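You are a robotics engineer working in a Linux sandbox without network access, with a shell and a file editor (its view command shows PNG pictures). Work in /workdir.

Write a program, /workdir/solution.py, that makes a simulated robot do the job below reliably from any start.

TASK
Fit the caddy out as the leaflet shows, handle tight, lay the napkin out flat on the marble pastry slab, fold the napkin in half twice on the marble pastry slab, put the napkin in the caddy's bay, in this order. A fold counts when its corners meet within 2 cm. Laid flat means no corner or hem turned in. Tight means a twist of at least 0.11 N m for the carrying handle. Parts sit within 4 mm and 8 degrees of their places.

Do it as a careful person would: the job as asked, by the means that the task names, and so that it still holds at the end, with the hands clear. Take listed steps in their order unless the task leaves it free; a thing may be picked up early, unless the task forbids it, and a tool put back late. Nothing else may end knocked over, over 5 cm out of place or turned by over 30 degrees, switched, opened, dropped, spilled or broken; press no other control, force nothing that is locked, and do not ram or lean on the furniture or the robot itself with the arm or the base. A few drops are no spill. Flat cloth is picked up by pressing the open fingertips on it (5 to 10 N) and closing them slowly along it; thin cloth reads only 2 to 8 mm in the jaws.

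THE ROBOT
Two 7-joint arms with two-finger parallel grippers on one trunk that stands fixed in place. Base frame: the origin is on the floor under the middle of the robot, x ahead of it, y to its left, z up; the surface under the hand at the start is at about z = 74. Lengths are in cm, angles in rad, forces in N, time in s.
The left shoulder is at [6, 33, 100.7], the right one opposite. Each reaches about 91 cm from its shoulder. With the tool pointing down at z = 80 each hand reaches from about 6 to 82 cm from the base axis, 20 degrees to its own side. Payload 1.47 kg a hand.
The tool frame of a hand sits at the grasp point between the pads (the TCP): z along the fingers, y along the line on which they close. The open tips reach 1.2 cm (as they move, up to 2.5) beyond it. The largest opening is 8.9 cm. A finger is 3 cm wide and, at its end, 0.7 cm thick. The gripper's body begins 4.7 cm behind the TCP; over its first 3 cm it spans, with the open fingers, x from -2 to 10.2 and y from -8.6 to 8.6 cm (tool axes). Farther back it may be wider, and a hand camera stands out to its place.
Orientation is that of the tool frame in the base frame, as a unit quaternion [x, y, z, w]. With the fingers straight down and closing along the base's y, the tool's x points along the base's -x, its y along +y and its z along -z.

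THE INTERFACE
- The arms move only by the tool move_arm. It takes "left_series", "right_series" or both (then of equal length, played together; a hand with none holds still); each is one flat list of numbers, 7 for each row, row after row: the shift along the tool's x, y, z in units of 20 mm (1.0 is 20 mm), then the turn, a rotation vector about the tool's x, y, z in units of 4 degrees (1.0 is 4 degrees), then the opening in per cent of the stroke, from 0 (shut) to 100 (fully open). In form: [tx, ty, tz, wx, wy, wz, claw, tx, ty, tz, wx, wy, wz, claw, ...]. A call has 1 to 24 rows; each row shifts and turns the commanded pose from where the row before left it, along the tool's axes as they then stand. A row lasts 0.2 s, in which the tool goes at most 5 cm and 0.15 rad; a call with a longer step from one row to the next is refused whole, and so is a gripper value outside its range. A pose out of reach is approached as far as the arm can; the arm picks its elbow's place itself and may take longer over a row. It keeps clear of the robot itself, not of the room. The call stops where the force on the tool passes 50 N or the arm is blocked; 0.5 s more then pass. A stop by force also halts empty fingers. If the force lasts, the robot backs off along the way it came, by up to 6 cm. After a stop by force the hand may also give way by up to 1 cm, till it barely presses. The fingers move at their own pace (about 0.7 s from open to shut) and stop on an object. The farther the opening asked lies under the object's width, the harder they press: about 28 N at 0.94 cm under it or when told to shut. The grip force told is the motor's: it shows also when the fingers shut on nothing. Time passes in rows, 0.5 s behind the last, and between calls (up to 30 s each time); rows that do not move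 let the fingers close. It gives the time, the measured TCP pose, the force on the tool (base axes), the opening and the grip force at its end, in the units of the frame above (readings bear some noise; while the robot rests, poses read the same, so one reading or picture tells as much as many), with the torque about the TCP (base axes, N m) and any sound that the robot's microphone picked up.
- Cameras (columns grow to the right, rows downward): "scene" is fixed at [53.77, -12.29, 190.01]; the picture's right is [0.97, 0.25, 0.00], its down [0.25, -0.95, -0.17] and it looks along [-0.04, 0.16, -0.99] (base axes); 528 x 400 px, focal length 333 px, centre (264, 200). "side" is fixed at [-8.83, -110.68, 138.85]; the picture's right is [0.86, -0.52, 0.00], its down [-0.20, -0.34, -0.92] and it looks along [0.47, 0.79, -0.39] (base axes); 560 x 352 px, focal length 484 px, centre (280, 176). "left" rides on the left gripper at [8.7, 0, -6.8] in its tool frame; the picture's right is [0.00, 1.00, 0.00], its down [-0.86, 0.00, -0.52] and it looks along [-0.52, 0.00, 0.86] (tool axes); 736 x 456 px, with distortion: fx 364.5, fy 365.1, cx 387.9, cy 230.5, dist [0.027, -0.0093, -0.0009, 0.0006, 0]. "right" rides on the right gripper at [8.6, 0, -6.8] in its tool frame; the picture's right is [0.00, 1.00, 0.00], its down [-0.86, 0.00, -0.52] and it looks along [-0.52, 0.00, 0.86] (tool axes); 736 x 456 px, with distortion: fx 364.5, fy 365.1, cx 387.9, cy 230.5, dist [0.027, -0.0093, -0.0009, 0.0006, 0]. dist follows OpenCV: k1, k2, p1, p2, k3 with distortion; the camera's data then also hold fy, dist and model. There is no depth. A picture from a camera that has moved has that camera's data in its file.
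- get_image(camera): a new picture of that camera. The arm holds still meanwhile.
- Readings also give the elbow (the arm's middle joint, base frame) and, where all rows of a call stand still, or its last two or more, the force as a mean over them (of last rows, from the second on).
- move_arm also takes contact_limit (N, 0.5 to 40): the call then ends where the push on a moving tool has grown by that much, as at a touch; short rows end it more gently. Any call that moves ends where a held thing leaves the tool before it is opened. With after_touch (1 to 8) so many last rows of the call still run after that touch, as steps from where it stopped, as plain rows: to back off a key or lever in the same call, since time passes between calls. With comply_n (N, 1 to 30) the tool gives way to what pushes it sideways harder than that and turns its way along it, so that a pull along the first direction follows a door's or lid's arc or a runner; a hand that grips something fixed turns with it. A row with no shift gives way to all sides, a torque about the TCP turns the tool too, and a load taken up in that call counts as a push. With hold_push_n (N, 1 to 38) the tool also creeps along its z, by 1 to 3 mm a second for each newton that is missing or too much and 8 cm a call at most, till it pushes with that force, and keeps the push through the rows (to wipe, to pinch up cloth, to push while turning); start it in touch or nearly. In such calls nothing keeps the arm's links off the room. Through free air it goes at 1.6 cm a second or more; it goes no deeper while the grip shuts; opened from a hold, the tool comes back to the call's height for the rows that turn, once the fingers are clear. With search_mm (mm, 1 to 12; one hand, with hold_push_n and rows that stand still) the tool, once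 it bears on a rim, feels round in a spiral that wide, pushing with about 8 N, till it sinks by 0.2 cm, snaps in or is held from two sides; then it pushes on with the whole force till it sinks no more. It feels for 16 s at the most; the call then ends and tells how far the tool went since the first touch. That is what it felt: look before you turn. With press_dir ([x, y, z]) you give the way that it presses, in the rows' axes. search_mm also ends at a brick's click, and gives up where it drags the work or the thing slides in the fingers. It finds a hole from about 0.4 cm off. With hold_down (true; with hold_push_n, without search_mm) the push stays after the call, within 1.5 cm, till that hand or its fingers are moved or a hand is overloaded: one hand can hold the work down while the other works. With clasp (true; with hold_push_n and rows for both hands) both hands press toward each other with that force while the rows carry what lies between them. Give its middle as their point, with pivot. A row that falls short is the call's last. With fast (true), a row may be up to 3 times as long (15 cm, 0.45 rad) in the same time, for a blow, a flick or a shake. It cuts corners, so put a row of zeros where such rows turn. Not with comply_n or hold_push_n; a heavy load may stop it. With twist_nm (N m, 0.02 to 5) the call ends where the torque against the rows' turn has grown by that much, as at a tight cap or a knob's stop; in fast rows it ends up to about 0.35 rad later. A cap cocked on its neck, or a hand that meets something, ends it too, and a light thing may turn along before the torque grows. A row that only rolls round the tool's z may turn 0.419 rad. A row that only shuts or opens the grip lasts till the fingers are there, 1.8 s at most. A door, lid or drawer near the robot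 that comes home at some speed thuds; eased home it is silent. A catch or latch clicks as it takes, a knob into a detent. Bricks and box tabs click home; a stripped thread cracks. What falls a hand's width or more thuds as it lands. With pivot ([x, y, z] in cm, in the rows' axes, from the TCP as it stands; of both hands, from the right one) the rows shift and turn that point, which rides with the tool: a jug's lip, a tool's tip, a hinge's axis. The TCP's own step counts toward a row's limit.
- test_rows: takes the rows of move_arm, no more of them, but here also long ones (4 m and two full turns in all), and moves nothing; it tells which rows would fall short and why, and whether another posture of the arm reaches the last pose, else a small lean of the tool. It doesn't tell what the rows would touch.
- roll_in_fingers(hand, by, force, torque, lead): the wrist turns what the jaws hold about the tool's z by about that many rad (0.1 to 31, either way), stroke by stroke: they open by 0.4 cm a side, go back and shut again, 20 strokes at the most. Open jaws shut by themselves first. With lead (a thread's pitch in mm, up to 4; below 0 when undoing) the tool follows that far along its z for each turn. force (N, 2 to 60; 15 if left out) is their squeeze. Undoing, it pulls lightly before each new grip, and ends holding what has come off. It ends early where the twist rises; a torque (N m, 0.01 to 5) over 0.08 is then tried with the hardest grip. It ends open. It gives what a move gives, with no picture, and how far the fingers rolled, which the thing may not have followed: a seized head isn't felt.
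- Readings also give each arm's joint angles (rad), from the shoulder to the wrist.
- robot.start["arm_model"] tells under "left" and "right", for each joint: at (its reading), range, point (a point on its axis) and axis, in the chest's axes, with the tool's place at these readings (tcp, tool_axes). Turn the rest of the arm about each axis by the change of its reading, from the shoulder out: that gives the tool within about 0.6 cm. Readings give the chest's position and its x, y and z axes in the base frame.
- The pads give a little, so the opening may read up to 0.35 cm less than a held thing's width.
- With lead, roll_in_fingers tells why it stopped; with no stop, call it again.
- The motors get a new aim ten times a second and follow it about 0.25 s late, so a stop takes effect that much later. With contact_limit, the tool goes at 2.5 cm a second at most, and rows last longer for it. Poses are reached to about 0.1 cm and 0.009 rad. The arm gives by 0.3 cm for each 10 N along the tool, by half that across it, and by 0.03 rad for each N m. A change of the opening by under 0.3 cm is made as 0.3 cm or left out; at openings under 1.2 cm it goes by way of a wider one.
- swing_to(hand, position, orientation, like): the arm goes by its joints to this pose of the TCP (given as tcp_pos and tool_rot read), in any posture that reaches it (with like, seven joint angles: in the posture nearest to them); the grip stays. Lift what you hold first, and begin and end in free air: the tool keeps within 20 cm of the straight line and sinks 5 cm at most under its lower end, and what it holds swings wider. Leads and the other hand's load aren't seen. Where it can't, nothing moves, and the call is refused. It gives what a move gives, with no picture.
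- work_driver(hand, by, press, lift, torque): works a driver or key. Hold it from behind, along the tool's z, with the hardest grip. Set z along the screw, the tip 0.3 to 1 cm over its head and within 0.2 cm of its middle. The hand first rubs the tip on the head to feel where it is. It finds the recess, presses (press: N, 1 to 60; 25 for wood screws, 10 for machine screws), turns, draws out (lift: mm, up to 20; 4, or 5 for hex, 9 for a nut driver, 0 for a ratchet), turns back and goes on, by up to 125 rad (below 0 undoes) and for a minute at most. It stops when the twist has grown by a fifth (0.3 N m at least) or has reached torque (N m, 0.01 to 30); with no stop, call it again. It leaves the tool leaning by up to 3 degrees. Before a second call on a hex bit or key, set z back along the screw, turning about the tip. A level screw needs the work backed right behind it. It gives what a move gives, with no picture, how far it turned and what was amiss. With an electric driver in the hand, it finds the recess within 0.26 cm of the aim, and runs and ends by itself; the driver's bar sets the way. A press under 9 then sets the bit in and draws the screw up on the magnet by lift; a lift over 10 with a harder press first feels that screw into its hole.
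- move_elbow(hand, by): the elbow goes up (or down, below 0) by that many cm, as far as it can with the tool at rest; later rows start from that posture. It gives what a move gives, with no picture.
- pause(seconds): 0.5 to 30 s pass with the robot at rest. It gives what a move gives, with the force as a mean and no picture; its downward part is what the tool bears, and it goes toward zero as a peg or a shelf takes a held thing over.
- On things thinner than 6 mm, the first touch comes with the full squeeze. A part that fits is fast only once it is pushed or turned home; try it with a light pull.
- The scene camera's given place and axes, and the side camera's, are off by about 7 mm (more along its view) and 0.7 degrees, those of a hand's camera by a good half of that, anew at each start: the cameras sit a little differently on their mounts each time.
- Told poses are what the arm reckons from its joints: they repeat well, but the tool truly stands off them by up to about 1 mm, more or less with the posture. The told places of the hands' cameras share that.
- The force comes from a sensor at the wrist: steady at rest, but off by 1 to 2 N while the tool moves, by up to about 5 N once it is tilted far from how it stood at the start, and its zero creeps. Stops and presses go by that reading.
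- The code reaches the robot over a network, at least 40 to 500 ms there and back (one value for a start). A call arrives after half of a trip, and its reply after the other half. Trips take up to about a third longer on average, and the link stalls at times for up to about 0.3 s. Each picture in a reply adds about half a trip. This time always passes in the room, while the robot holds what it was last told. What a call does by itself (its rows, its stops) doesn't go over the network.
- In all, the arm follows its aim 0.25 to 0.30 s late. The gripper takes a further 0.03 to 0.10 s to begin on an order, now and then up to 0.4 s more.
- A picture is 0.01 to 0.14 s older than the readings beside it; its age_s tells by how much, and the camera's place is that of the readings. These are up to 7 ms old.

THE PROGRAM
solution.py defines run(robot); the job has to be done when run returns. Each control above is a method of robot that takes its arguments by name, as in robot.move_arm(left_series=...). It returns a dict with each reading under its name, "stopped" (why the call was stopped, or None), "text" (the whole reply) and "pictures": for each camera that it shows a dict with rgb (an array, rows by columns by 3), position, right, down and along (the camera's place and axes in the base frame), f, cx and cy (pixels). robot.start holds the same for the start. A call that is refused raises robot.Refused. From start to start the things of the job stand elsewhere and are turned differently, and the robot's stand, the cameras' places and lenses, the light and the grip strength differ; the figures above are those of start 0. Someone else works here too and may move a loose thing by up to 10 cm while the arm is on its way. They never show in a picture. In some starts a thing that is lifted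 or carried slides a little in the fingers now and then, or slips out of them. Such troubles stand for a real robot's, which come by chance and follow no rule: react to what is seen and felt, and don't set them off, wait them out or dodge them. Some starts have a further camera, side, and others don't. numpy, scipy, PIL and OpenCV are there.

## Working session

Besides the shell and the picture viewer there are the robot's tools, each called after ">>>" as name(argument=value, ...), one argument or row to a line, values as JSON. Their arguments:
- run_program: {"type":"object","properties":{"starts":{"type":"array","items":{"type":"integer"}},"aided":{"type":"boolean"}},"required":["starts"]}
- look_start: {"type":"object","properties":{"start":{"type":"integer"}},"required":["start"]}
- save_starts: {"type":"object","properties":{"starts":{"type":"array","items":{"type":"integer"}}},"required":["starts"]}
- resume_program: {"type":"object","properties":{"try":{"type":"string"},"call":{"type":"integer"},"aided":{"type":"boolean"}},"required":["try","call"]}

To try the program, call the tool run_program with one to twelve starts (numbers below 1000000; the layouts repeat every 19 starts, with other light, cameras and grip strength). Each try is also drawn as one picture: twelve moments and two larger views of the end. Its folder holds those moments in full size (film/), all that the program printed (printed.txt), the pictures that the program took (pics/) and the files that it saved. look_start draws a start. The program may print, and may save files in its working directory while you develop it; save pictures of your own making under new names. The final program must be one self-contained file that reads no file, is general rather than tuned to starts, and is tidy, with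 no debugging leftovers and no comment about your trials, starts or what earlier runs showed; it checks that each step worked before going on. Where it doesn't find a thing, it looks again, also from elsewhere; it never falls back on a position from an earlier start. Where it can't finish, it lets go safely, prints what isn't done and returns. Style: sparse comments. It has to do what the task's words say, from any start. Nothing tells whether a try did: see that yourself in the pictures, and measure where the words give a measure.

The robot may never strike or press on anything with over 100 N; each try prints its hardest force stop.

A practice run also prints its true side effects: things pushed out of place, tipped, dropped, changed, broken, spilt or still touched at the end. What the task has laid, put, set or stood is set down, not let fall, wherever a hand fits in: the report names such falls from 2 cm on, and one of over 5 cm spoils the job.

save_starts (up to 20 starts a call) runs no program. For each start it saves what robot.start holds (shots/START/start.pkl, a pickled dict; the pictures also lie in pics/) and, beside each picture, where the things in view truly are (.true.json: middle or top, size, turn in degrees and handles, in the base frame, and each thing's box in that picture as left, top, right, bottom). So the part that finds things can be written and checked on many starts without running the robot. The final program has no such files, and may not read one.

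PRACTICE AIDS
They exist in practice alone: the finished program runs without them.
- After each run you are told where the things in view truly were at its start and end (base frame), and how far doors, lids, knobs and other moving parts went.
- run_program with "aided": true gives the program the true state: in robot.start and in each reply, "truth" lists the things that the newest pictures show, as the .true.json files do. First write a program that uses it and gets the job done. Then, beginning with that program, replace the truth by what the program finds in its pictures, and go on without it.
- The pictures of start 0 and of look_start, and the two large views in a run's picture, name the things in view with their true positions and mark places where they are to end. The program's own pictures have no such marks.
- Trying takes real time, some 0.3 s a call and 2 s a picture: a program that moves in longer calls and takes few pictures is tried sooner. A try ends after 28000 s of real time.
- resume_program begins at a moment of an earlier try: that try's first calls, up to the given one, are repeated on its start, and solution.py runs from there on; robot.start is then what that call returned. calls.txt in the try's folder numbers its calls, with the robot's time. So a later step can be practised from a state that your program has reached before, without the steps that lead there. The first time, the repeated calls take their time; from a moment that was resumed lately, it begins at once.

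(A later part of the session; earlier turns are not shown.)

```bash
cd /workdir; cat src/cloth_do.py | head -340
```

```text
# ---------------------------------------------------------------- handling the napkin

LOOSE = 25.0
INSET, FRONT = 2.2, 2.0
RIDGE_LEANS = np.linspace(-0.36, 0.36, 7)
DENT = 1.0
JUT, GAP, FACE = 2.35, 0.5, 1.2
VARIANTS = {"A": dict(bite=2.4, width=4.0, tilt=0.02, pinned=False), "B": dict(bite=3.7, width=3.4, tilt=0.003, pinned=True),
            "C": dict(bite=3.4, width=4.0, tilt=0.022, pinned=True), "D": dict(bite=4.3, width=4.0, tilt=0.003, pinned=False),
            "E": dict(bite=2.6, width=3.4, tilt=0.024, pinned=True)}


class Hold:
    """A way to set fingers down across an edge of the napkin, of one hand or of two that stand `span` apart.

    The inner finger stands `bite` inside the edge when the jaws are `width` open; pinned, it stays there as they move.
    The frame lies between the shut fingertips, with x outward. The cloth is drawn along x (sense 1) or against it
    (sense -1, which turns it over). A tilt lowers the outer finger.
    """

    def __init__(self, kind, edge, out, bite, width=4.0, pinned=True, tilt=0.0, span=0.0, sense=1, tilts=()):
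        self.kind, self.depth = kind, bite - (not pinned) * width / 2
        self.frame = Rect(edge - self.depth * out, bearing(out))
        self.points = np.array([(0, span / 2), (0, -span / 2)] if span else [(0, 0)], float)
        self.width, self.pinned, self.span, self.sense = width, pinned, span, sense
        self.tilts, self.by_faces = dict(enumerate((tilt, *tilts))), bool(tilts)
        self.tag = bite, width, pinned, tilt

    def spreading(self, outline, needs):
        """Notes the outline that the lay should give, and the pairs of places that the next step will need."""
        self.outline = np.multiply(outline, (self.sense, 1.0))
        self.needs = [np.multiply(pairs, (self.sense, 1.0)) for pairs in needs]
        self.hang = abs(self.outline[:, 0]).max()
        return self

    def like(self, other):
        return (self.kind == other.kind and norm(self.frame.centre - other.frame.centre) < 4
                and abs(wrap(self.frame.angle - other.frame.angle)) < 0.4)


def sheet(front, aside=0.0):
    return Rect((front - SIDE / 2, aside), 0, (SIDE, SIDE)).corners()


def whole(hold, front):
    """A hold that leaves the whole napkin open, with its leading hem at `front`."""
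    a, b, c, d = Rect((front - SIDE / 2, 0), 0, [SIDE - 7] * 2).corners()
    return hold.spreading(sheet(front), [[(a, b), (c, d)], [(b, c), (d, a)]])


def by_tip(place, out, bite, sense):
    end = FRONT - SIDE * math.sqrt(2)
    return Hold("tip", place, out, bite, pinned=False, tilt=0.008, sense=sense).spreading(
        [(FRONT, 0), (end + 17, 16), (end, 0), (end + 17, -16)],
        [[[(end + 3, 0), (end + 13, 10 * side)] for side in (-1, 1)]])


def by_hem(hem, sense, pinch, inset=INSET):
    span = min(hem.length, SIDE) - 2 * inset
    hold = Hold("hem" if hem.length > SIDE - 3.5 else "part", hem.ends.mean(0), -hem.inward, span=span, sense=sense, **pinch)
    front = pinch["bite"] - 0.4
    if hold.kind == "hem":
        return whole(hold, front)
    side = 1 if hem.corner[1] > hem.corner[0] else -1
    near = side * (span / 2 + inset)
    return hold.spreading(sheet(front, near - side * SIDE / 2), [[[(front - INSET, near), (front - SIDE + INSET, near)]]])


def by_faces(kind, brink, edge, length, sense, tilts):
    """A hold on the part of the folded napkin that juts out over the brink, `length` from the given edge."""
    end = edge.ends.mean(0) + length * edge.inward
    return Hold(kind, end, edge.inward, brink.local(end)[0] - GAP, 5.5, -math.cos(FACE), FACE, sense=sense, tilts=tilts)


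def facing(cloth, way):
    """The edge from which the cloth stretches in that way."""
    return max(cloth.edges, key=lambda edge: edge.inward @ way)


def by_stroke(place, out, bite, beyond, span=0.0):
    return [(-short, Hold("stroke", place, out, bite, min(bite + beyond, 8.4) - short, tilt=-0.01, span=span))
            for short in (0, 1, 2)]


def ways_to_spread(cloth, deeper, pinch):
    """Holds that may open the napkin further, each with its worth."""
    for sense in (1, -1):
        for hem in cloth.hems:
            if hem.length > 13:
                worth = 20 + 5 * sum(hem.corner) if hem.length > SIDE - 3.5 else 0.55 * hem.length - 1 + 3 * sum(hem.corner)
                yield worth, by_hem(hem, sense, pinch)
        for likeness, place, out in cloth.tips():
            yield 5 * likeness + 0.3 * (norm(place - cloth.centre) - 20), by_tip(place, out, 4.0 + deeper, sense)


def ways_to_turn(cloth, pinch, inset):
    """Holds that lay the nearly open napkin anew, by a hem with few dents and best with the other side up."""
    dents = np.array([depth for depth, _, _ in cloth.dents] * 2)
    for index, edge in enumerate(cloth.edges):
        for sense in (1, -1):
            gaps = np.linalg.norm(cloth.outline[:, None] - np.linspace(*edge.ends, 7)[1:-1], axis=-1).min(0)
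            yield (26 - 5 * sense - 1.5 * dents[3 * index:3 * index + 4].sum() / 2 - 2 * gaps.max(),
                   by_hem(edge, sense, pinch, inset))


class Napkin:
    """Lays the napkin out, folds it twice and stows it; a look after each move tells how far it has come.

    A path is a list of (frame of the hold, height of the fingertips, key); the hands' leans are chosen at whole keys.
    """

    def __init__(self, rig, room, slab, fitter):
        self.rig, self.room, self.slab, self.fitter = rig, room, slab, fitter
        self.table = Rect(slab.centre + (4, 4), slab.angle, slab.size + 8)
        self.centre, self.spines = slab.centre + (10, 0), []
        self.idle, self.widest, self.dented = 0, 0.0, np.inf
        self.chance, self.eases, self.barred = np.random.default_rng(int(1000 * rig.table)), {}, []

    @property
    def caddy(self):
        return self.fitter.caddy

    @property
    def bay(self):
        return Rect(self.caddy.world(BAY_CENTRE), self.caddy.angle, BAY)

    def floor(self, xy):
        return self.rig.table + (CADDY_TOP - BAY_DEPTH) * (self.caddy.margin(xy) > 0)

    def look(self):
        rig, slab = self.rig, self.slab
        height = 42 if self.spines else 52
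        for spot in (self.centre, slab.centre, self.bay.centre, slab.centre + (20, 0), slab.centre + (20, 30)):
            hand, other = HANDS[::1 if spot[1] > 8 else -1]
            self.room.park(other)
            views, aim, cloth = [], spot, None
            while len(views) < 3 and (cloth is None or len(cloth.cut)):
                out = ray(rig.outward(hand, aim))
                views.append(self.room.view(hand, aim + 4 * out, height, -4 * out))
                try:
                    cloth = Cloth(views, spot, self.floor(spot) + 0.2 + 0.25 * len(self.spines), slab)
                except Failed:
                    break
                spot = self.centre = cloth.centre
                aim = (spot + cloth.cut.mean(0)) / 2 if len(cloth.cut) else spot
            if hand == "left":
                self.room.park(hand)
            if cloth:
                return cloth
        raise Failed("the napkin was not found")

    # -------- planning

    def grips(self, hold, hands, frame, z):
        """Fingertips, heading and wrist angle of each hand when the hold stands at `frame`."""
        grips = {}
        for hand, (point, side) in hands.items():
            before, tips = hold.frame.world(point), at(frame.world(point), z)
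            start, spin = hold.frame.angle + side, wrap(frame.angle - hold.frame.angle)
            outward = self.rig.outward(hand, before)
            wrist = wrap(start - outward) + spin - wrap(self.rig.outward(hand, tips) - outward)
            grips[hand] = tips, start + spin, wrist
        return grips

    def posture(self, hold, hands, frame, z, key=0):
        """The room left and the hands' axes. On the table the fingers lean only along the edge."""
        height = z - self.floor(frame.centre)
        down, out = height < 0.1, ray(frame.angle)

        def leans(hand, tips, heading):
            away, ways = ray(self.rig.outward(hand, tips)), np.outer(RIDGE_LEANS, ray(heading))
            if hold.by_faces and (down or hold.kind == "fold"):
                ways = np.zeros((1, 2))
            elif not down:
                ways = np.concatenate([ways, np.outer(np.linspace(0.1, 0.2 + 0.07 * min(height, 15), 6), away)])
            # Under load the arm sags so that the finger nearer to its shoulder bears more.
            ways = ways - (hold.tilts.get(key, 0) + down * 0.007 * out @ away) * out
            return np.stack([np.linalg.norm(ways, axis=1), np.arctan2(ways[:, 1], ways[:, 0])], 1)

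        frame = Rect(frame.centre + down * hold.pinned * hold.width / 2 * out, frame.angle)
        return self.room.postures(self.grips(hold, hands, frame, z), leans, finger_shape(hold.width if down else 1.5),
                                  5.0 if height < 5 else 0.5)

    def shares(self, hold):
        """The ways to share out a hold among the hands as (room left, hands), best first."""
        ways = [dict(zip(hands, zip(hold.points, sides))) for hands in itertools.permutations(HANDS[::-1], len(hold.points))
                for sides in itertools.product((np.pi / 2, -np.pi / 2), repeat=len(hands))]
        ways = [(self.posture(hold, hands, hold.frame, self.floor(hold.frame.centre))[0], hands) for hands in ways]
        return sorted(ways, key=lambda way: -way[0])

    def ease(self, first, second):
        """How well the hands can take hold at two places."""
        key = frozenset(map(tuple, np.round([first, second])))
        if key not in self.eases:
            hold = Hold("", (first + second) / 2, across(unit(first - second)), 2, pinned=False, span=norm(first - second))
            self.eases[key] = self.shares(hold)[0][0] - 2.5 * unit(first - second)[0] ** 2
        return self.eases[key]

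    def goals(self, hold):
        """Frames at which a hold may end so that the napkin lies well, each with its merit."""
        exact, drawn = hold.kind in ("hem", "slide"), hold.kind != "slide"
        area, least, ample = (self.slab, 1.5, 1.5) if exact else (self.table, 0.0, 3.5)
        middle, back = hold.outline.mean(0), np.array([-hold.sense * drawn, 0])
        rim = np.concatenate(np.linspace(hold.outline, np.roll(hold.outline, 1, 0), 4, False))
        passed = np.concatenate([rim, rim + 2.5 * back])
        places = self.slab.centre + lattice(*[np.arange(-14.5, 14.6, 1.0)] * 2)
        for angle in self.slab.angle + np.radians(np.arange(0, 360, 90 if exact else 15)):
            turned, spin = Rect((0, 0), angle), abs(wrap(angle - hold.frame.angle))
            if spin > (1.9 if drawn else 0.8):
                continue
            centres = places - turned.world(middle)
            swept = at(centres[:, None] + turned.world(passed), self.rig.table)
            room = np.min([area.margin(centres[:, None] + turned.world(hold.outline)).min(1) - least,
                           self.table.margin(centres[:, None] + turned.world(hold.points + (hold.hang + 5) * back)).min(1) - 2,
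                           self.room.distance(swept).min(1) - 0.1, -self.caddy.margin(swept).max(1) - 1.5], 0)
            merit = (np.sqrt(np.clip(room, 0, ample)) - 0.2 * spin
                     - 0.1 * np.linalg.norm(places - self.rig.shoulder["left"][:2], axis=1))
            merit[room < 0] = -np.inf
            for _ in range(10 if exact else 4):
                best = np.argmax(merit)
                if merit[best] > -np.inf:
                    goal = Rect(centres[best], angle)
                    ease = max(min(self.ease(*goal.world(pair)) for pair in pairs) for pairs in hold.needs)
                    yield 6 + merit[best] + max(ease, -5), goal
                merit[np.linalg.norm(places - places[best], axis=1) < 0.9 + 0.6 * ample] = -np.inf

    def lays(self, hold):
        """Paths that hang the napkin up and draw it out on the slab."""
        return [(merit, self.drawn_out(hold, goal)) for merit, goal in self.goals(hold)]

    def drawn_out(self, hold, goal):
        run, top, source = hold.hang + 5, hold.hang + 2, self.floor(hold.frame.centre)
        over = source > self.rig.table
        spin = wrap(goal.angle - hold.frame.angle)
        shift = goal.world((-hold.sense * run, 0)) - hold.frame.centre
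        path = [(Rect(hold.frame.centre + ramp(t, 0.4 * over, 1) * shift, hold.frame.angle + ramp(t, 0.33, 1) * spin),
                 source + (self.rig.table + top + 4 * over - source) * ramp(t, 0, 0.6 - 0.2 * over), t)
                for t in np.linspace(0, 1, 11)[1:]]
        slope = np.array([(0, 3.2), (3, 4.2), (hold.hang - 4, hold.hang - 3), (run, top)]).T
        return path + [(Rect(goal.world((-hold.sense * left, 0)), goal.angle), self.rig.table + np.interp(left, *slope),
                        2 - left / run) for left in np.linspace(run, 0, math.ceil(run / 3) + 1)[1:]]

    def arc(self, hold, edge, short):
        """The path that carries the held edge over and lays it on the given one."""
        shift = edge.ends.mean(0) + (hold.depth + short) * edge.inward - hold.frame.centre
        path, spin = [], wrap(bearing(edge.inward) - hold.frame.angle)
        for t in np.arange(1, 13) / 12:
            height = (14.5 - 0.7 * hold.depth) * (0.7 * (1 - abs(2 * t - 1)) + 0.3 * abs(math.sin(np.pi * t)) ** 0.7)
            height = height if t <= 0.5 else (1.8 if hold.by_faces else 2.5) + 0.82 * height
            path.append((Rect(hold.frame.centre + t * shift, hold.frame.angle + t * spin), self.rig.table + height, 4 * t))
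        return [(0, path)]

    def into_bay(self, hold):
        """Paths that let the hanging packet trail over the caddy's side wall and down into the bay."""
        source, floor = self.floor(hold.frame.centre), self.floor(self.bay.centre)
        lift = [(Rect(hold.frame.world((-back, 0)), hold.frame.angle), source + height, key)
                for back, height, key in ((2, 7, 1), (7, 13, 1.4), (11, 16, 1.7))]
        for bearing_, cruise in itertools.product(self.bay.angle + np.array([0, np.pi]), (23, 33)):
            way, angle = ray(bearing_), bearing_ + np.pi * (hold.sense < 0)
            start, spin = lift[-1][0].centre, wrap(angle - hold.frame.angle)
            end = self.bay.centre - 16 * way
            flight = [(Rect(start + t * (end - start), hold.frame.angle + t * spin), self.rig.table + cruise, 2 + t)
                      for t in np.linspace(0, 1, 9)]
            lowest = np.array([at(frame.world([(0, -8), (0, 0), (0, 8)]), z - 16) for frame, z, _ in flight])
            descent = [(Rect(self.bay.centre + (ahead + 1.6 - hold.depth) * way, angle), floor + height, key) for ahead, height, key in
                       ((-16, 17, 4), (-13, 15.2, 4.3), (-8, 13.5, 4.6), (-3, 11.3, 5), (2, 7.6, 5.5), (6.5, 2.5, 6))]
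            if self.room.distance(lowest).min() > 2.0:
                yield -0.1 * (cruise - 23) - 0.3 * abs(spin), lift + flight + descent

    def route(self, hold, hands, path, least):
        """The room left on a path, and the hands' poses along it from the pinch on."""
        path = [(hold.frame, self.floor(hold.frame.centre), 0)] + path
        postures = []
        for frame, z, key in [point for point in path if abs(point[2] - round(point[2])) < 1e-6][::-1]:
            postures.insert(0, self.posture(hold, hands, frame, z, round(key)))
            if postures[0][0] <= least:
                return least, None
        stations, score = [{} for _ in path], min(posture[0] for posture in postures)
        for hand in hands:
            swings = np.array([split(posture[1][hand])[0] for posture in postures])
            for station, (frame, z, key) in zip(stations, path):
                tips, heading, _ = self.grips(hold, hands, frame, z)[hand]
                axes = turn([np.interp(key, range(len(swings)), column) for column in swings.T]) @ tool(heading)
                station[hand] = tips - TIP * axes[:, 2], axes
            positions, axes = (np.array(column) for column in zip(*[station[hand] for station in stations]))
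            score = min(score, self.room.margins(hand, positions, axes, finger_shape(0)).min() + 0.5)
        return score, stations

    def leaving(self, station, way, ahead, up, grip):
        return {hand: (*self.rig.in_reach(hand, position + at(ahead * way, up), axes), grip)
                for hand, (position, axes, *_) in station.items()}

    def doable(self, stations, way):
        rig = self.rig
        order = sorted(HANDS[::-1], key=lambda hand: hand in stations[0])
        before = [{hand: rig.in_reach(hand, stations[0][hand][0] + 9 * UP, stations[0][hand][1])
                   if hand in stations[0] else rig.parked(hand)} for hand in order]
        after = [self.leaving(stations[-1], way, 3, 4, None), {"left": rig.parked("left")}]
        return rig.possible(before + stations + after)

    def choose(self, options, paths, test=True):
        """The best of the (worth, hold) options that can be done, as (merit, hold, path, stations)."""
        best = (-np.inf,)
        for worth, hold in sorted(options, key=lambda option: -option[0]):
            if worth + 3 * AMPLE + 2 < best[0] or any(hold.like(other) for other in self.barred):
                continue
            shares = self.shares(hold)
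            for merit, path in sorted(paths(hold) if shares[0][0] > 0 else [], key=lambda option: -option[0]):
                for bound, hands in shares:
                    least = max((best[0] + 0.1 - worth - merit) / 2, 0)
                    score, stations = self.route(hold, hands, path, least) if bound > least else (least, None)
                    if score > least and (not test or self.doable(stations, hold.sense * ray(path[-1][0].angle))):
                        best = worth + merit + 2 * score, hold, path, stations
        return best

    # -------- moving

    def opened(self, hold, station, width):
        """The poses and grips that set the fingertips on the surface, `width` apart."""
        poses = {}
        for hand, (position, axes) in station.items():
            tips = position + TIP * axes[:, 2] + at(hold.pinned * width / 2 * ray(hold.frame.angle), FINGER * abs(axes[2, 0]))
            poses[hand] = tips - tip_length(width) * axes[:, 2], axes, percent(width)
        return poses

    def approach(self, goals):
        """Takes two hands that are nearly there together, else one after the other."""
        rig = self.rig
        if len(goals) == 2 and all(norm(rig.pose(hand)[0] - position) < 15 and norm(rig.pose(hand)[1] - axes) < 0.8
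                                   for hand, (position, axes, _) in goals.items()):
            return rig.move([goals])
        for hand in HANDS:
            if hand not in goals or hand == "left" and len(goals) == 2:
                self.room.park(hand)
        for hand in sorted(goals, reverse=True):
            self.room.reach(hand, goals[hand][:2], goals[hand][2])

    def rub(self, stations, force):
        """Sets the fingertips down at the first station, and takes them through the others while they press."""
        rig, first = self.rig, stations[0]
```

```bash
cd /workdir; cat src/cloth_do.py | tail -n +341; cat src/main.py src/exp11.py src/dbg.py src/dbgc.py
```

```text
        self.approach({hand: (position + 3 * UP, axes, grip) for hand, (position, axes, grip) in first.items()})
        rig.move([{hand: (position + 0.3 * UP, axes) for hand, (position, axes, _) in first.items()}], 1.0, contact_limit=4)
        for part in ([first] * 5, stations + stations[-1:] * 2):
            with suppress(Slipped):
                rig.play({hand: rig.rows([station[hand] for station in part]) for hand in first}, hold_push_n=force)

    def grasp(self, hold, station):
        """Feels for the table's side with the lower finger, and shuts the fingers on the cloth's faces."""
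        rig, (hand,), out = self.rig, station, at(ray(hold.frame.angle), 0)
        position, axes, grip = self.opened(hold, station, hold.width)[hand]
        self.approach({hand: (position + 6 * out, axes, grip)})
        rig.go(hand, (position + 0.5 * out,), step=1.5)
        touched = rig.go(hand, (position - (GAP + 0.8) * out,), step=0.2, contact_limit=3)
        side = (rig.pose(hand)[0] - position) @ out + GAP
        log(rig, 'side', touched, side, rig.force(hand))
        self.room.brink = Rect(self.room.brink.world((side, 0)), self.room.brink.angle)
        if abs(side) > 0.6:
            rig.go(hand, (position + 6 * out,), step=1.5)
            raise Halted("the table's side is elsewhere")
        poses = [self.opened(hold, station, width)[hand] for width in np.linspace(hold.width, 0, 8)]
        self.glide([{hand: (position + (side - 0.25 * ramp(i, 7, 2)) * out, axes, grip)}
                    for i, (position, axes, grip) in enumerate(poses[:1] + poses + poses[-1:] * 2)], 2)

    def lift_off(self, hands):
        self.glide([{hand: (self.rig.pose(hand)[0] + 4 * UP,) for hand in hands}], 2)

    def stroke(self, hold, path, stations):
        """Pins the cloth with one finger while the other sweeps outward over it."""
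        self.rub([self.opened(hold, stations[0], width) for width in np.linspace(0, hold.width, int(hold.width / 0.5))], 5)
        self.lift_off(stations[0])

    def slide(self, hold, path, stations):
        self.rub([self.opened(hold, station, hold.width) for station in stations], 4)
        self.lift_off(stations[0])
        self.centre = path[-1][0].centre
        self.barred.clear()

    def holding(self, hold, hands):
        log(self.rig, 'widths', [self.rig.width(h) for h in hands])
        return all(self.rig.width(hand) > 0.06 for hand in hands)

    def glide(self, stations, step):
        """Moves on through the stations, also after a slip."""
        try:
            self.rig.move(stations, step)
        except Slipped:
            gaps = [sum(norm(pose[0] - self.rig.pose(hand)[0]) for hand, pose in station.items()) for station in stations]
            self.glide(stations[int(np.argmin(gaps)):], step)

    def let_go(self, way):
        """Opens the fingers a little above the surface and draws them off, so that the edge falls flat."""
        rig = self.rig
        station = {hand: rig.pose(hand) for hand in HANDS if rig.grip[hand] < 5}
        station = {hand: (at(position, max(position[2], self.floor(position) - TIP * axes[2, 2] + 1.6 * (rig.width(hand) > 0.06))), axes)
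                   for hand, (position, axes) in station.items()}
        if station:
            self.glide([station], 2)
            with suppress(Slipped):
                rig.move([{hand: (None, None, LOOSE) for hand in station} | {"rows": 3}])
            self.glide([self.leaving(station, way, 3, 4, LOOSE)], 2)

    def put_down(self):
        """Lowers what is still held until the fingers bear, and lets go."""
        rig = self.rig
        for hand in HANDS:
            position = rig.pose(hand)[0]
            if rig.grip[hand] < 5 and rig.width(hand) > 0.06:
                with suppress(Halted):
                    rig.go(hand, (at(position, self.floor(position) + TIP + 3),), step=0.5, contact_limit=4)
        with suppress(Halted):
            self.let_go(np.zeros(2))

    def carry(self, hold, path, stations):
        """Pinches the cloth up and takes it along the path."""
        if hold.by_faces:
            self.grasp(hold, stations[0])
        else:
            self.rub([self.opened(hold, stations[0], width) for width in np.linspace(hold.width, 0, int(hold.width / 0.4))], 7)
        hands, step, self.dented = list(stations[0]), 3.0 if hold.kind in ("fold", "stow") else 4.5, np.inf
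        trial = 3 + (hold.kind == "stow")
        if self.holding(hold, hands):
            self.glide(stations[1:trial], step)
            if self.holding(hold, hands):
                hung = next(i for i, (_, _, key) in enumerate(path, 2) if key > (3.99 if hold.kind == "stow" else 0.99))
                self.glide(stations[trial:hung], step)
                if hold.kind != "fold":
                    self.rig.call("pause", seconds=1.0)
                self.glide(stations[hung:], 2.0 if hold.kind == "stow" else step)
                self.holding(hold, hands)
                return self.finish(hold, path[-1][0])
            self.glide([{hand: (position + 2.5 * UP, axes) for hand, (position, axes) in station.items()}
                        for station in stations[trial - 2::-1]], step)
        self.let_go(np.zeros(2))
        if hold.kind == "fold" and not hold.by_faces:
            self.smooth(hold.frame.world((hold.depth, 0)), ray(hold.frame.angle), hold.depth + 1.5, 0.3, hold.span)

    def finish(self, hold, frame):
        """Lets go at the end of a path, and strokes out the edge that was held."""
        way = hold.sense * ray(frame.angle)
        self.let_go(way)
        self.centre = frame.centre - {"fold": 5, "stow": 5, "tip": 20}.get(hold.kind, 14) * way
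        carried = [hold.frame.axes @ spine * (hold.sense, 1) @ frame.axes for spine in self.spines]
        self.spines = {"fold": self.spines + [-way], "stow": carried}.get(hold.kind, [])
        self.barred.clear()
        if hold.kind in ("hem", "fold") and hold.sense < 0 and not hold.by_faces:
            self.smooth(frame.centre + hold.depth * way, way, 7.8, 0.3, hold.span)

    def attempt(self, options, paths, action):
        """Does the best of the options; tells whether there was one."""
        t = time.process_time()
        plan = self.choose(options, paths)[1:]
        log_plan(self, plan, options, t)
        if plan:
            try:
                action(*plan)
            except Halted as halt:
                log(self.rig, 'HALT', halt)
                self.barred.append(plan[0])
                self.put_down()
        return bool(plan)

    # -------- the steps

    def pinch(self, names):
        return VARIANTS[names[self.chance.integers(len(names))]]

    def spread(self, cloth, options=None):
        if options is None:
            packet = cloth.area < 0.6 * SIDE ** 2 and cloth.area > 0.85 * cloth.shape.size.prod()
            stuck = packet or self.idle % 4 == 3
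            options = [option for option in ways_to_spread(cloth, self.idle % 3 * 0.8, self.pinch("BCDE"))
                       if not stuck or option[1].kind == "tip"]
        options = [(worth + min(self.idle, 4) * self.chance.normal(), hold) for worth, hold in options]
        if not self.attempt(options, self.lays, self.carry):
            outs = [ray(angle) for angle in np.arange(0, 2 * np.pi, 0.7)]
            options = [(0, by_tip(cloth.outline[np.argmax(cloth.outline @ out)], out, 5.0, 1)) for out in outs]
            if not self.attempt(options, self.lays, self.carry):
                self.barred.clear()

    def smooth(self, place, out, bite, beyond, span=0.0):
        """Strokes the cloth out toward a place on its edge, or toward two; tells whether there was room for it."""
        def still(hold):
            return [(0, [(hold.frame, self.floor(hold.frame.centre), 0)])]

        return (self.attempt(by_stroke(place, out, bite, beyond, span), still, self.stroke)
                or bool(span) and any([self.smooth(place + side * span * across(out), out, bite, beyond) for side in (-0.5, 0.5)]))

    def sliding(self, hold, goal):
        way, spin = goal.centre - hold.frame.centre, wrap(goal.angle - hold.frame.angle)
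        return [(Rect(hold.frame.centre + t * way, hold.frame.angle + t * spin), self.floor(goal.centre), t)
                for t in np.linspace(0, 1, math.ceil(max(norm(way) / 0.8, abs(spin) / 0.04)) + 2)[1:]]

    def shift(self, cloth):
        """Slides the open napkin to a better place on the slab, if there is one."""
        def paths(hold):
            return [(merit, path) for merit, goal in self.goals(hold) if len(path := self.sliding(hold, goal)) > 3]

        return self.attempt([(0, whole(Hold("slide", cloth.shape.centre, -edge.inward, 3.5, 7.0, False), SIDE / 2))
                             for edge in edges_of(cloth.shape)[:2]], paths, self.slide)

    def from_brink(self, cloth, length, holds, paths):
        """Slides the folded napkin until it juts out over the brink; when it does, carries it off by its faces."""
        brink = self.room.brink
        edge = facing(cloth, ray(brink.angle))
        way = unit(sum(np.sign(side.way @ edge.inward) * side.way for side in cloth.edges if abs(side.way @ edge.inward) > 0.7))
        edge = Hem(*(edge.ends.mean(0) + np.outer((1, -1), HALF / 2 * across(way))))
        end = edge.ends.mean(0) + length * edge.inward
        jut, along = brink.local(end)
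        log(self.rig, 'jut', jut, edge.inward @ brink.axes[1])
        if abs(jut - JUT) < 0.45 and abs(edge.inward @ brink.axes[1]) < 0.04:
            if self.attempt(holds(edge), lambda hold: paths(hold, edge), self.carry):
                return True
            places = [along + 4, along - 4]
        else:
            places = np.clip(along + np.array([0, 4, -4, 8, -8]), 11 - SLAB[0] / 2, SLAB[0] / 2 - 11)
        for place in places:
            there = Hem(*brink.world([(JUT - length, place + HALF / 2), (JUT - length, place - HALF / 2)]))
            if abs(place) < SLAB[0] / 2 - 10 and self.choose(holds(there), lambda hold: paths(hold, there))[1:]:
                goal = Rect(brink.world((JUT - 6, place)), brink.angle + np.pi / 2)
                hold = Hold("slide", end - 6 * edge.inward, across(edge.inward), 2.0, 4.0, False)
                return self.attempt([(0, hold)], lambda hold: [(0, self.sliding(hold, goal))], self.slide)
        return False

    def lay_out(self, cloth):
        """One move toward the napkin lying flat on the slab; when it does, the first fold."""
        if cloth.area < 0.83 * SIDE ** 2 or max(depth for depth, _, _ in cloth.dents) > 6:
            return self.spread(cloth)
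        dents = [dent for dent in cloth.dents if dent[0] > DENT]
        dented, before = sum(depth for depth, _, _ in dents), self.dented
        astray = self.slab.margin(cloth.corners).min() < 0.2 or self.room.distance(at(cloth.corners, self.rig.table)).min() < 0.5
        if astray and self.idle < 8 and self.shift(cloth):
            return
        if dents and dented < before - 0.7:
            self.dented = dented
            if any([self.smooth(place, out, max(4.8, depth + 1.5), depth) for depth, place, out in dents]):
                return
        if dents or astray or not (self.fold(cloth) or self.shift(cloth)):
            self.spread(cloth, list(ways_to_turn(cloth, self.pinch("BCDE"), self.chance.choice([INSET, 4.5]))))

    def fold(self, cloth):
        pinch, inset = self.pinch(FOLD1), self.chance.choice(INSETS)
        options = [(-3 * sign, Hold("fold", edge.ends.mean(0), -edge.inward, span=edge.length - 2 * inset, sense=-1, **pinch))
                   for sign in (1, -1) for edge in [facing(cloth, sign * ray(self.slab.angle))]]
        return self.attempt(options, lambda hold: self.arc(hold, facing(cloth, ray(hold.frame.angle)), -0.3), self.carry)

    def fold_again(self, cloth):
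        def holds(edge):
            return [(0, by_faces("fold", self.room.brink, edge, SIDE, -1, (0.35, 0, -0.25, -0.6)))]

        return self.from_brink(cloth, SIDE, holds, lambda hold, edge: self.arc(hold, edge, 0.4))

    def stow(self, cloth):
        def holds(edge):
            return [(4 * tilt, by_faces("stow", self.room.brink, edge, HALF, sense, (0.55, 0, 0, 0, sense * tilt / 2, sense * tilt)))
                    for tilt in (0.5, 0.25, 0, -0.2) for sense in (1, -1)]

        if self.juts(cloth):
            self.room.park("right")
            self.fitter.find_caddy()
        return self.from_brink(cloth, HALF, holds, lambda hold, edge: self.into_bay(hold))

    def tuck_in(self, cloth):
        """Slides the packet to the middle of the bay."""
        holds = [Hold("slide", cloth.shape.centre, edge.inward, 2.0, 4.0, False) for edge in cloth.edges[:2]]
        spin = wrap(4 * (self.bay.angle - cloth.shape.angle)) / 4
        return self.attempt([(0, hold) for hold in holds],
                            lambda hold: [(0, self.sliding(hold, Rect(self.bay.centre, hold.frame.angle + spin)))], self.slide)

    def unfold(self, cloth):
        """Opens a fold that came out badly, if it can by the top layer's hem."""
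        edge, once, self.spines = facing(cloth, self.spines[-1]), len(self.spines) == 1, []
        pinch = dict(bite=5.6, pinned=False)
        self.spread(cloth, [(30 - 3 * sense, by_hem(edge, sense, pinch, 4.5)) for sense in (1, -1)] if once else None)

    def juts(self, cloth):
        return self.room.brink.local(cloth.outline)[:, 0].max() > 0

    def misfit(self, cloth):
        """How far the outline is from that of a napkin folded as often as this one was."""
        long = [len(self.spines) == 1 and abs(edge.way @ self.spines[0]) < 0.7 for edge in cloth.edges]
        gaps = abs(np.array([edge.length for edge in cloth.edges]) - np.where(long, SIDE, HALF))
        return max(gaps.max(), max(dent[0] for dent in cloth.dents[::3]) - 0.3) - 2.5 * self.juts(cloth)

    def open_corners(self, cloth):
        """The corners of the outline at which the napkin's own corners lie, each with its way out."""
        corners = [(edge.ends[0], -unit(edge.inward + cloth.edges[index - 1].inward)) for index, edge in enumerate(cloth.edges)]
        return sorted(corners, key=lambda corner: corner[1] @ sum(self.spines))[:3 - len(self.spines)]

    def mend(self, cloth):
        """Strokes out or undoes a fold whose corners do not meet; tells whether it had to."""
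        flaws = [] if self.juts(cloth) else [(self.gap(cloth, *corner), *corner) for corner in self.open_corners(cloth)]
        fair, limit = MEETING[len(self.spines) - 1]
        worst, before = max((flaw[0] for flaw in flaws), default=0), self.dented
        self.dented = min(worst, before)
        if fair < worst < before - 0.3 and any([self.smooth(place, out, 6.0, -0.2) for gap, place, out in flaws if gap > fair]):
            return True
        if worst > limit:
            self.unfold(cloth)
        return worst > limit

    def advance(self, cloth):
        """Makes the next move; tells whether the napkin lies folded in the bay instead."""
        on_caddy = self.caddy.margin(cloth.outline).max() > 0
        while self.spines and (self.misfit(cloth) > 4 or on_caddy and (len(self.spines) == 1 or self.bay.margin(cloth.centre) < 3)):
            self.spines.pop()
        progress = cloth.area + 2 * SIDE ** 2 * len(self.spines)
        self.idle = 0 if progress > self.widest + 30 or progress < self.widest - 400 else self.idle + 1
        self.widest = max(self.widest, progress) if self.idle else progress
        log(self.rig, 'STAGE', len(self.spines), self.idle, self.spines and self.misfit(cloth))
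        if not self.spines:
            self.lay_out(cloth)
        elif self.idle > 12 or self.misfit(cloth) > 2.5:
            self.unfold(cloth)
        elif on_caddy and self.bay.margin(cloth.corners).min() < -0.5:
            self.tuck_in(cloth) or self.unfold(cloth)
        elif not self.mend(cloth):
            if on_caddy:
                return True
            (self.fold_again if len(self.spines) == 1 else self.stow)(cloth) or self.unfold(cloth)
        return False

    def do(self):
        for _ in range(MOVES):
            try:
                if self.advance(self.look()):
                    return
            except Halted:
                self.put_down()
        raise Failed("the napkin is not " + ("laid flat and folded", "folded a second time", "in the bay")[len(self.spines)])


MOVES, HALF = 70, 16.3
MEETING = (1.3, 1.8), (1.7, 2.0)
FOLD1, INSETS = "BC", [1.9]
# ---------------------------------------------------------------- the job

def run(robot):
    rig = Rig(robot)
    room = Room(rig)
    to_do = ["fit the caddy out", "lay out, fold and stow the napkin", "look the caddy over"]
    try:
        slab, views = survey(rig, room)
        fitter = Fitter(rig, room, slab, views)
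        for step in (fitter.fit_out, Napkin(rig, room, slab, fitter).do, fitter.fit_out):
            step()
            to_do.pop(0)
    except (Failed, Halted) as trouble:
        print(f"Stopped: {trouble}. Not done: {'; '.join(to_do)}.")
    for hand in HANDS:
        with suppress(Halted):
            room.park(hand)
CAP = 1500
def truth_gap(self, cloth, place, out):
    hand = "left" if place[1] > 14 else "right"
    self.room.park(OTHER[hand])
    o = ray(self.rig.outward(hand, place))
    self.room.view(hand, place - 3 * out + 2 * o, 24 + 6 * (self.caddy.margin(place) > 0), -3 * o)
    if hand == "left": self.room.park(hand)
    q = np.array(TRUTH['napkin']['own_corners'])
    q = q[np.argsort(np.linalg.norm(q[:, :2] - place, axis=1))[:2 * len(self.spines)]]
    gap = max(norm(a - b) for a, b in itertools.combinations(q, 2))
    log(self.rig, 'GAP', NPIC[0], len(self.spines), gap, 'place', place, 'out', out, 'spines', self.spines, 'q', np.round(at(Rect(place, bearing(out) - np.pi / 4).local(q), q[:, 2] - 74), 1))
    return gap
Napkin.gap = truth_gap
_let_go = Napkin.finish
def finish(self, hold, frame):
    inner = self.let_go
    def let_go(way):
        inner(way)
        if hold.kind in ('fold', 'hem'):
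            self.rig.picture('right'); q = np.array(TRUTH['napkin']['own_corners'])
            log(self.rig, 'RELEASED', NPIC[0], np.round(sorted(norm(a - b) for a, b in itertools.combinations(q, 2)), 1), np.round(q[:, 2] - 74, 1))
    self.let_go = let_go
    try: return _let_go(self, hold, frame)
    finally: del self.let_go
Napkin.finish = finish
_advance = Napkin.advance
def advance(self, cloth):
    if self.rig.state['time_s'] > CAP + 150 * len(self.spines): raise Failed('time cap')
    return _advance(self, cloth)
Napkin.advance = advance
_run = run
def run(robot):
    for o in robot.start.get('truth', []): TRUTH[o['name']] = o
    try: spy(robot)
    except Exception: pass
    try: _run(robot)
    except Exception: print(traceback.format_exc(), file=LOG, flush=True); print('CRASH')
    print('real', round(time.time() - T0))
import pickle, time, traceback
T0 = time.time(); LOG = open('log.txt', 'w')
def fmt(x):
    if isinstance(x, (np.ndarray, float, np.floating)): return np.round(x, 2).tolist()
    if isinstance(x, (tuple, list)): return [fmt(y) for y in x]
    if isinstance(x, dict): return {k: fmt(y) for k, y in x.items() if k not in ('box', 'size', 'name')}
    return x
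def log(rig, *a):
    print('[%.0f/%.0f]' % (rig.state['time_s'], time.time() - T0), *[fmt(x) for x in a], file=LOG, flush=True)
TRUTH = {}
NPIC = [0]
def err(name, place):
    o = TRUTH.get({'handle': 'carrying handle', 'lid': 'mustard pot lid'}.get(name, name))
    return o and (place.along(SHAPES[name].height / 2) - o['centre'], o['tilt'])
def picture(self, camera):
    reply = self.robot.get_image(camera=camera)
    picture = reply["pictures"][camera]
    for o in reply.get('truth') or []: TRUTH[o['name']] = o
    args = (camera, self.pose(camera), self.width(camera)) if camera in HANDS else ()
    NPIC[0] += 1
    pic = dict(picture); pic['rgb'] = cv2.imencode('.png', np.asarray(pic['rgb']))[1]
    pickle.dump(dict(picture=pic, args=args, mount=self.mount.get(camera), white=self.white.get(camera), table=self.table, truth=reply.get('truth'), time=self.state['time_s']), open('view_%03d_%s.pkl' % (NPIC[0], camera), 'wb'))
    return picture
Rig.picture = picture
_call = Rig.call
def call(self, name, **kw):
    try: return _call(self, name, **kw)
    finally:
        for line in self.state['text'].split('\n'):
            if 'out of reach' in line or 'sound' in line or 'clear of' in line or ('stop' in line and 'as was asked' not in line and 'so far' not in line): log(self, '  !', line[:200])
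Rig.call = call
def _hinit(self, *a):
    Exception.__init__(self, *a); print('   HALTED', str(a)[:150], file=LOG, flush=True)
Halted.__init__ = _hinit
_look = Napkin.look
def look(self):
    cloth = _look(self); n = TRUTH.get('napkin')
    extra = ()
    if n:
        q = np.array(n['own_corners']); d = sorted(norm(a - b) for a, b in itertools.combinations(q, 2))
        extra = 'open', n['lies_open'], 'top', n.get('top_z'), 'gaps', np.round(d, 1), 'z', np.round(q[:, 2] - 74, 1)
        if self.spines:
            w = self.spines[-1]; extra += 'local', np.round(Rect(q.mean(0), bearing(w)).local(q), 1)
    log(self.rig, 'LOOK', NPIC[0], *extra, 'area', cloth.area / SIDE ** 2, 'size', cloth.shape.size, 'edges', [e.length for e in cloth.edges], 'dents', np.round([d[0] for d in cloth.dents][::3 if self.spines else 1], 1), 'cut', len(cloth.cut), 'hems', [(round(h.length), sum(h.corner)) for h in cloth.hems])
    return cloth
Napkin.look = look
def log_plan(self, plan, options, t):
    if not plan: return log(self.rig, 'NO PLAN', [(round(w), h.kind) for w, h in options])
    hold, path, st = plan
    log(self.rig, 'LAY', hold.kind, hold.frame.centre, round(np.degrees(hold.frame.angle)), 2 * hold.points[0, 1], 'sense', hold.sense, list(st[0]), 'to', path[-1][0].centre - self.slab.centre, round(np.degrees(wrap(path[-1][0].angle + np.pi * (hold.sense < 0)))),
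        'lean', [norm(split(r)[0]) for _, r in st[0].values()], [norm(split(r)[0]) for _, r in st[-1].values()], 'best', max((round(w), h.kind) for w, h in options), 'tag', hold.tag, 'cpu', time.process_time() - t, 'tests', TESTS[:]); TESTS.clear()
TESTS = []
_possible = Rig.possible
def possible(self, stations):
    ok = _possible(self, stations); TESTS.append(ok and 1 or LAST[0]); return ok
Rig.possible = possible
LAST = ['']
def spy(robot):
    inner = robot.test_rows
    def test_rows(**k):
        try: r = inner(**k)
        except robot.Refused as e:
            print('test refused', e, file=LOG, flush=True); raise
        LAST[0] = r['text'].replace(' hand would fall short:', '').replace('the arm would meet', '')[:50]; return r
    robot.test_rows = test_rows
```

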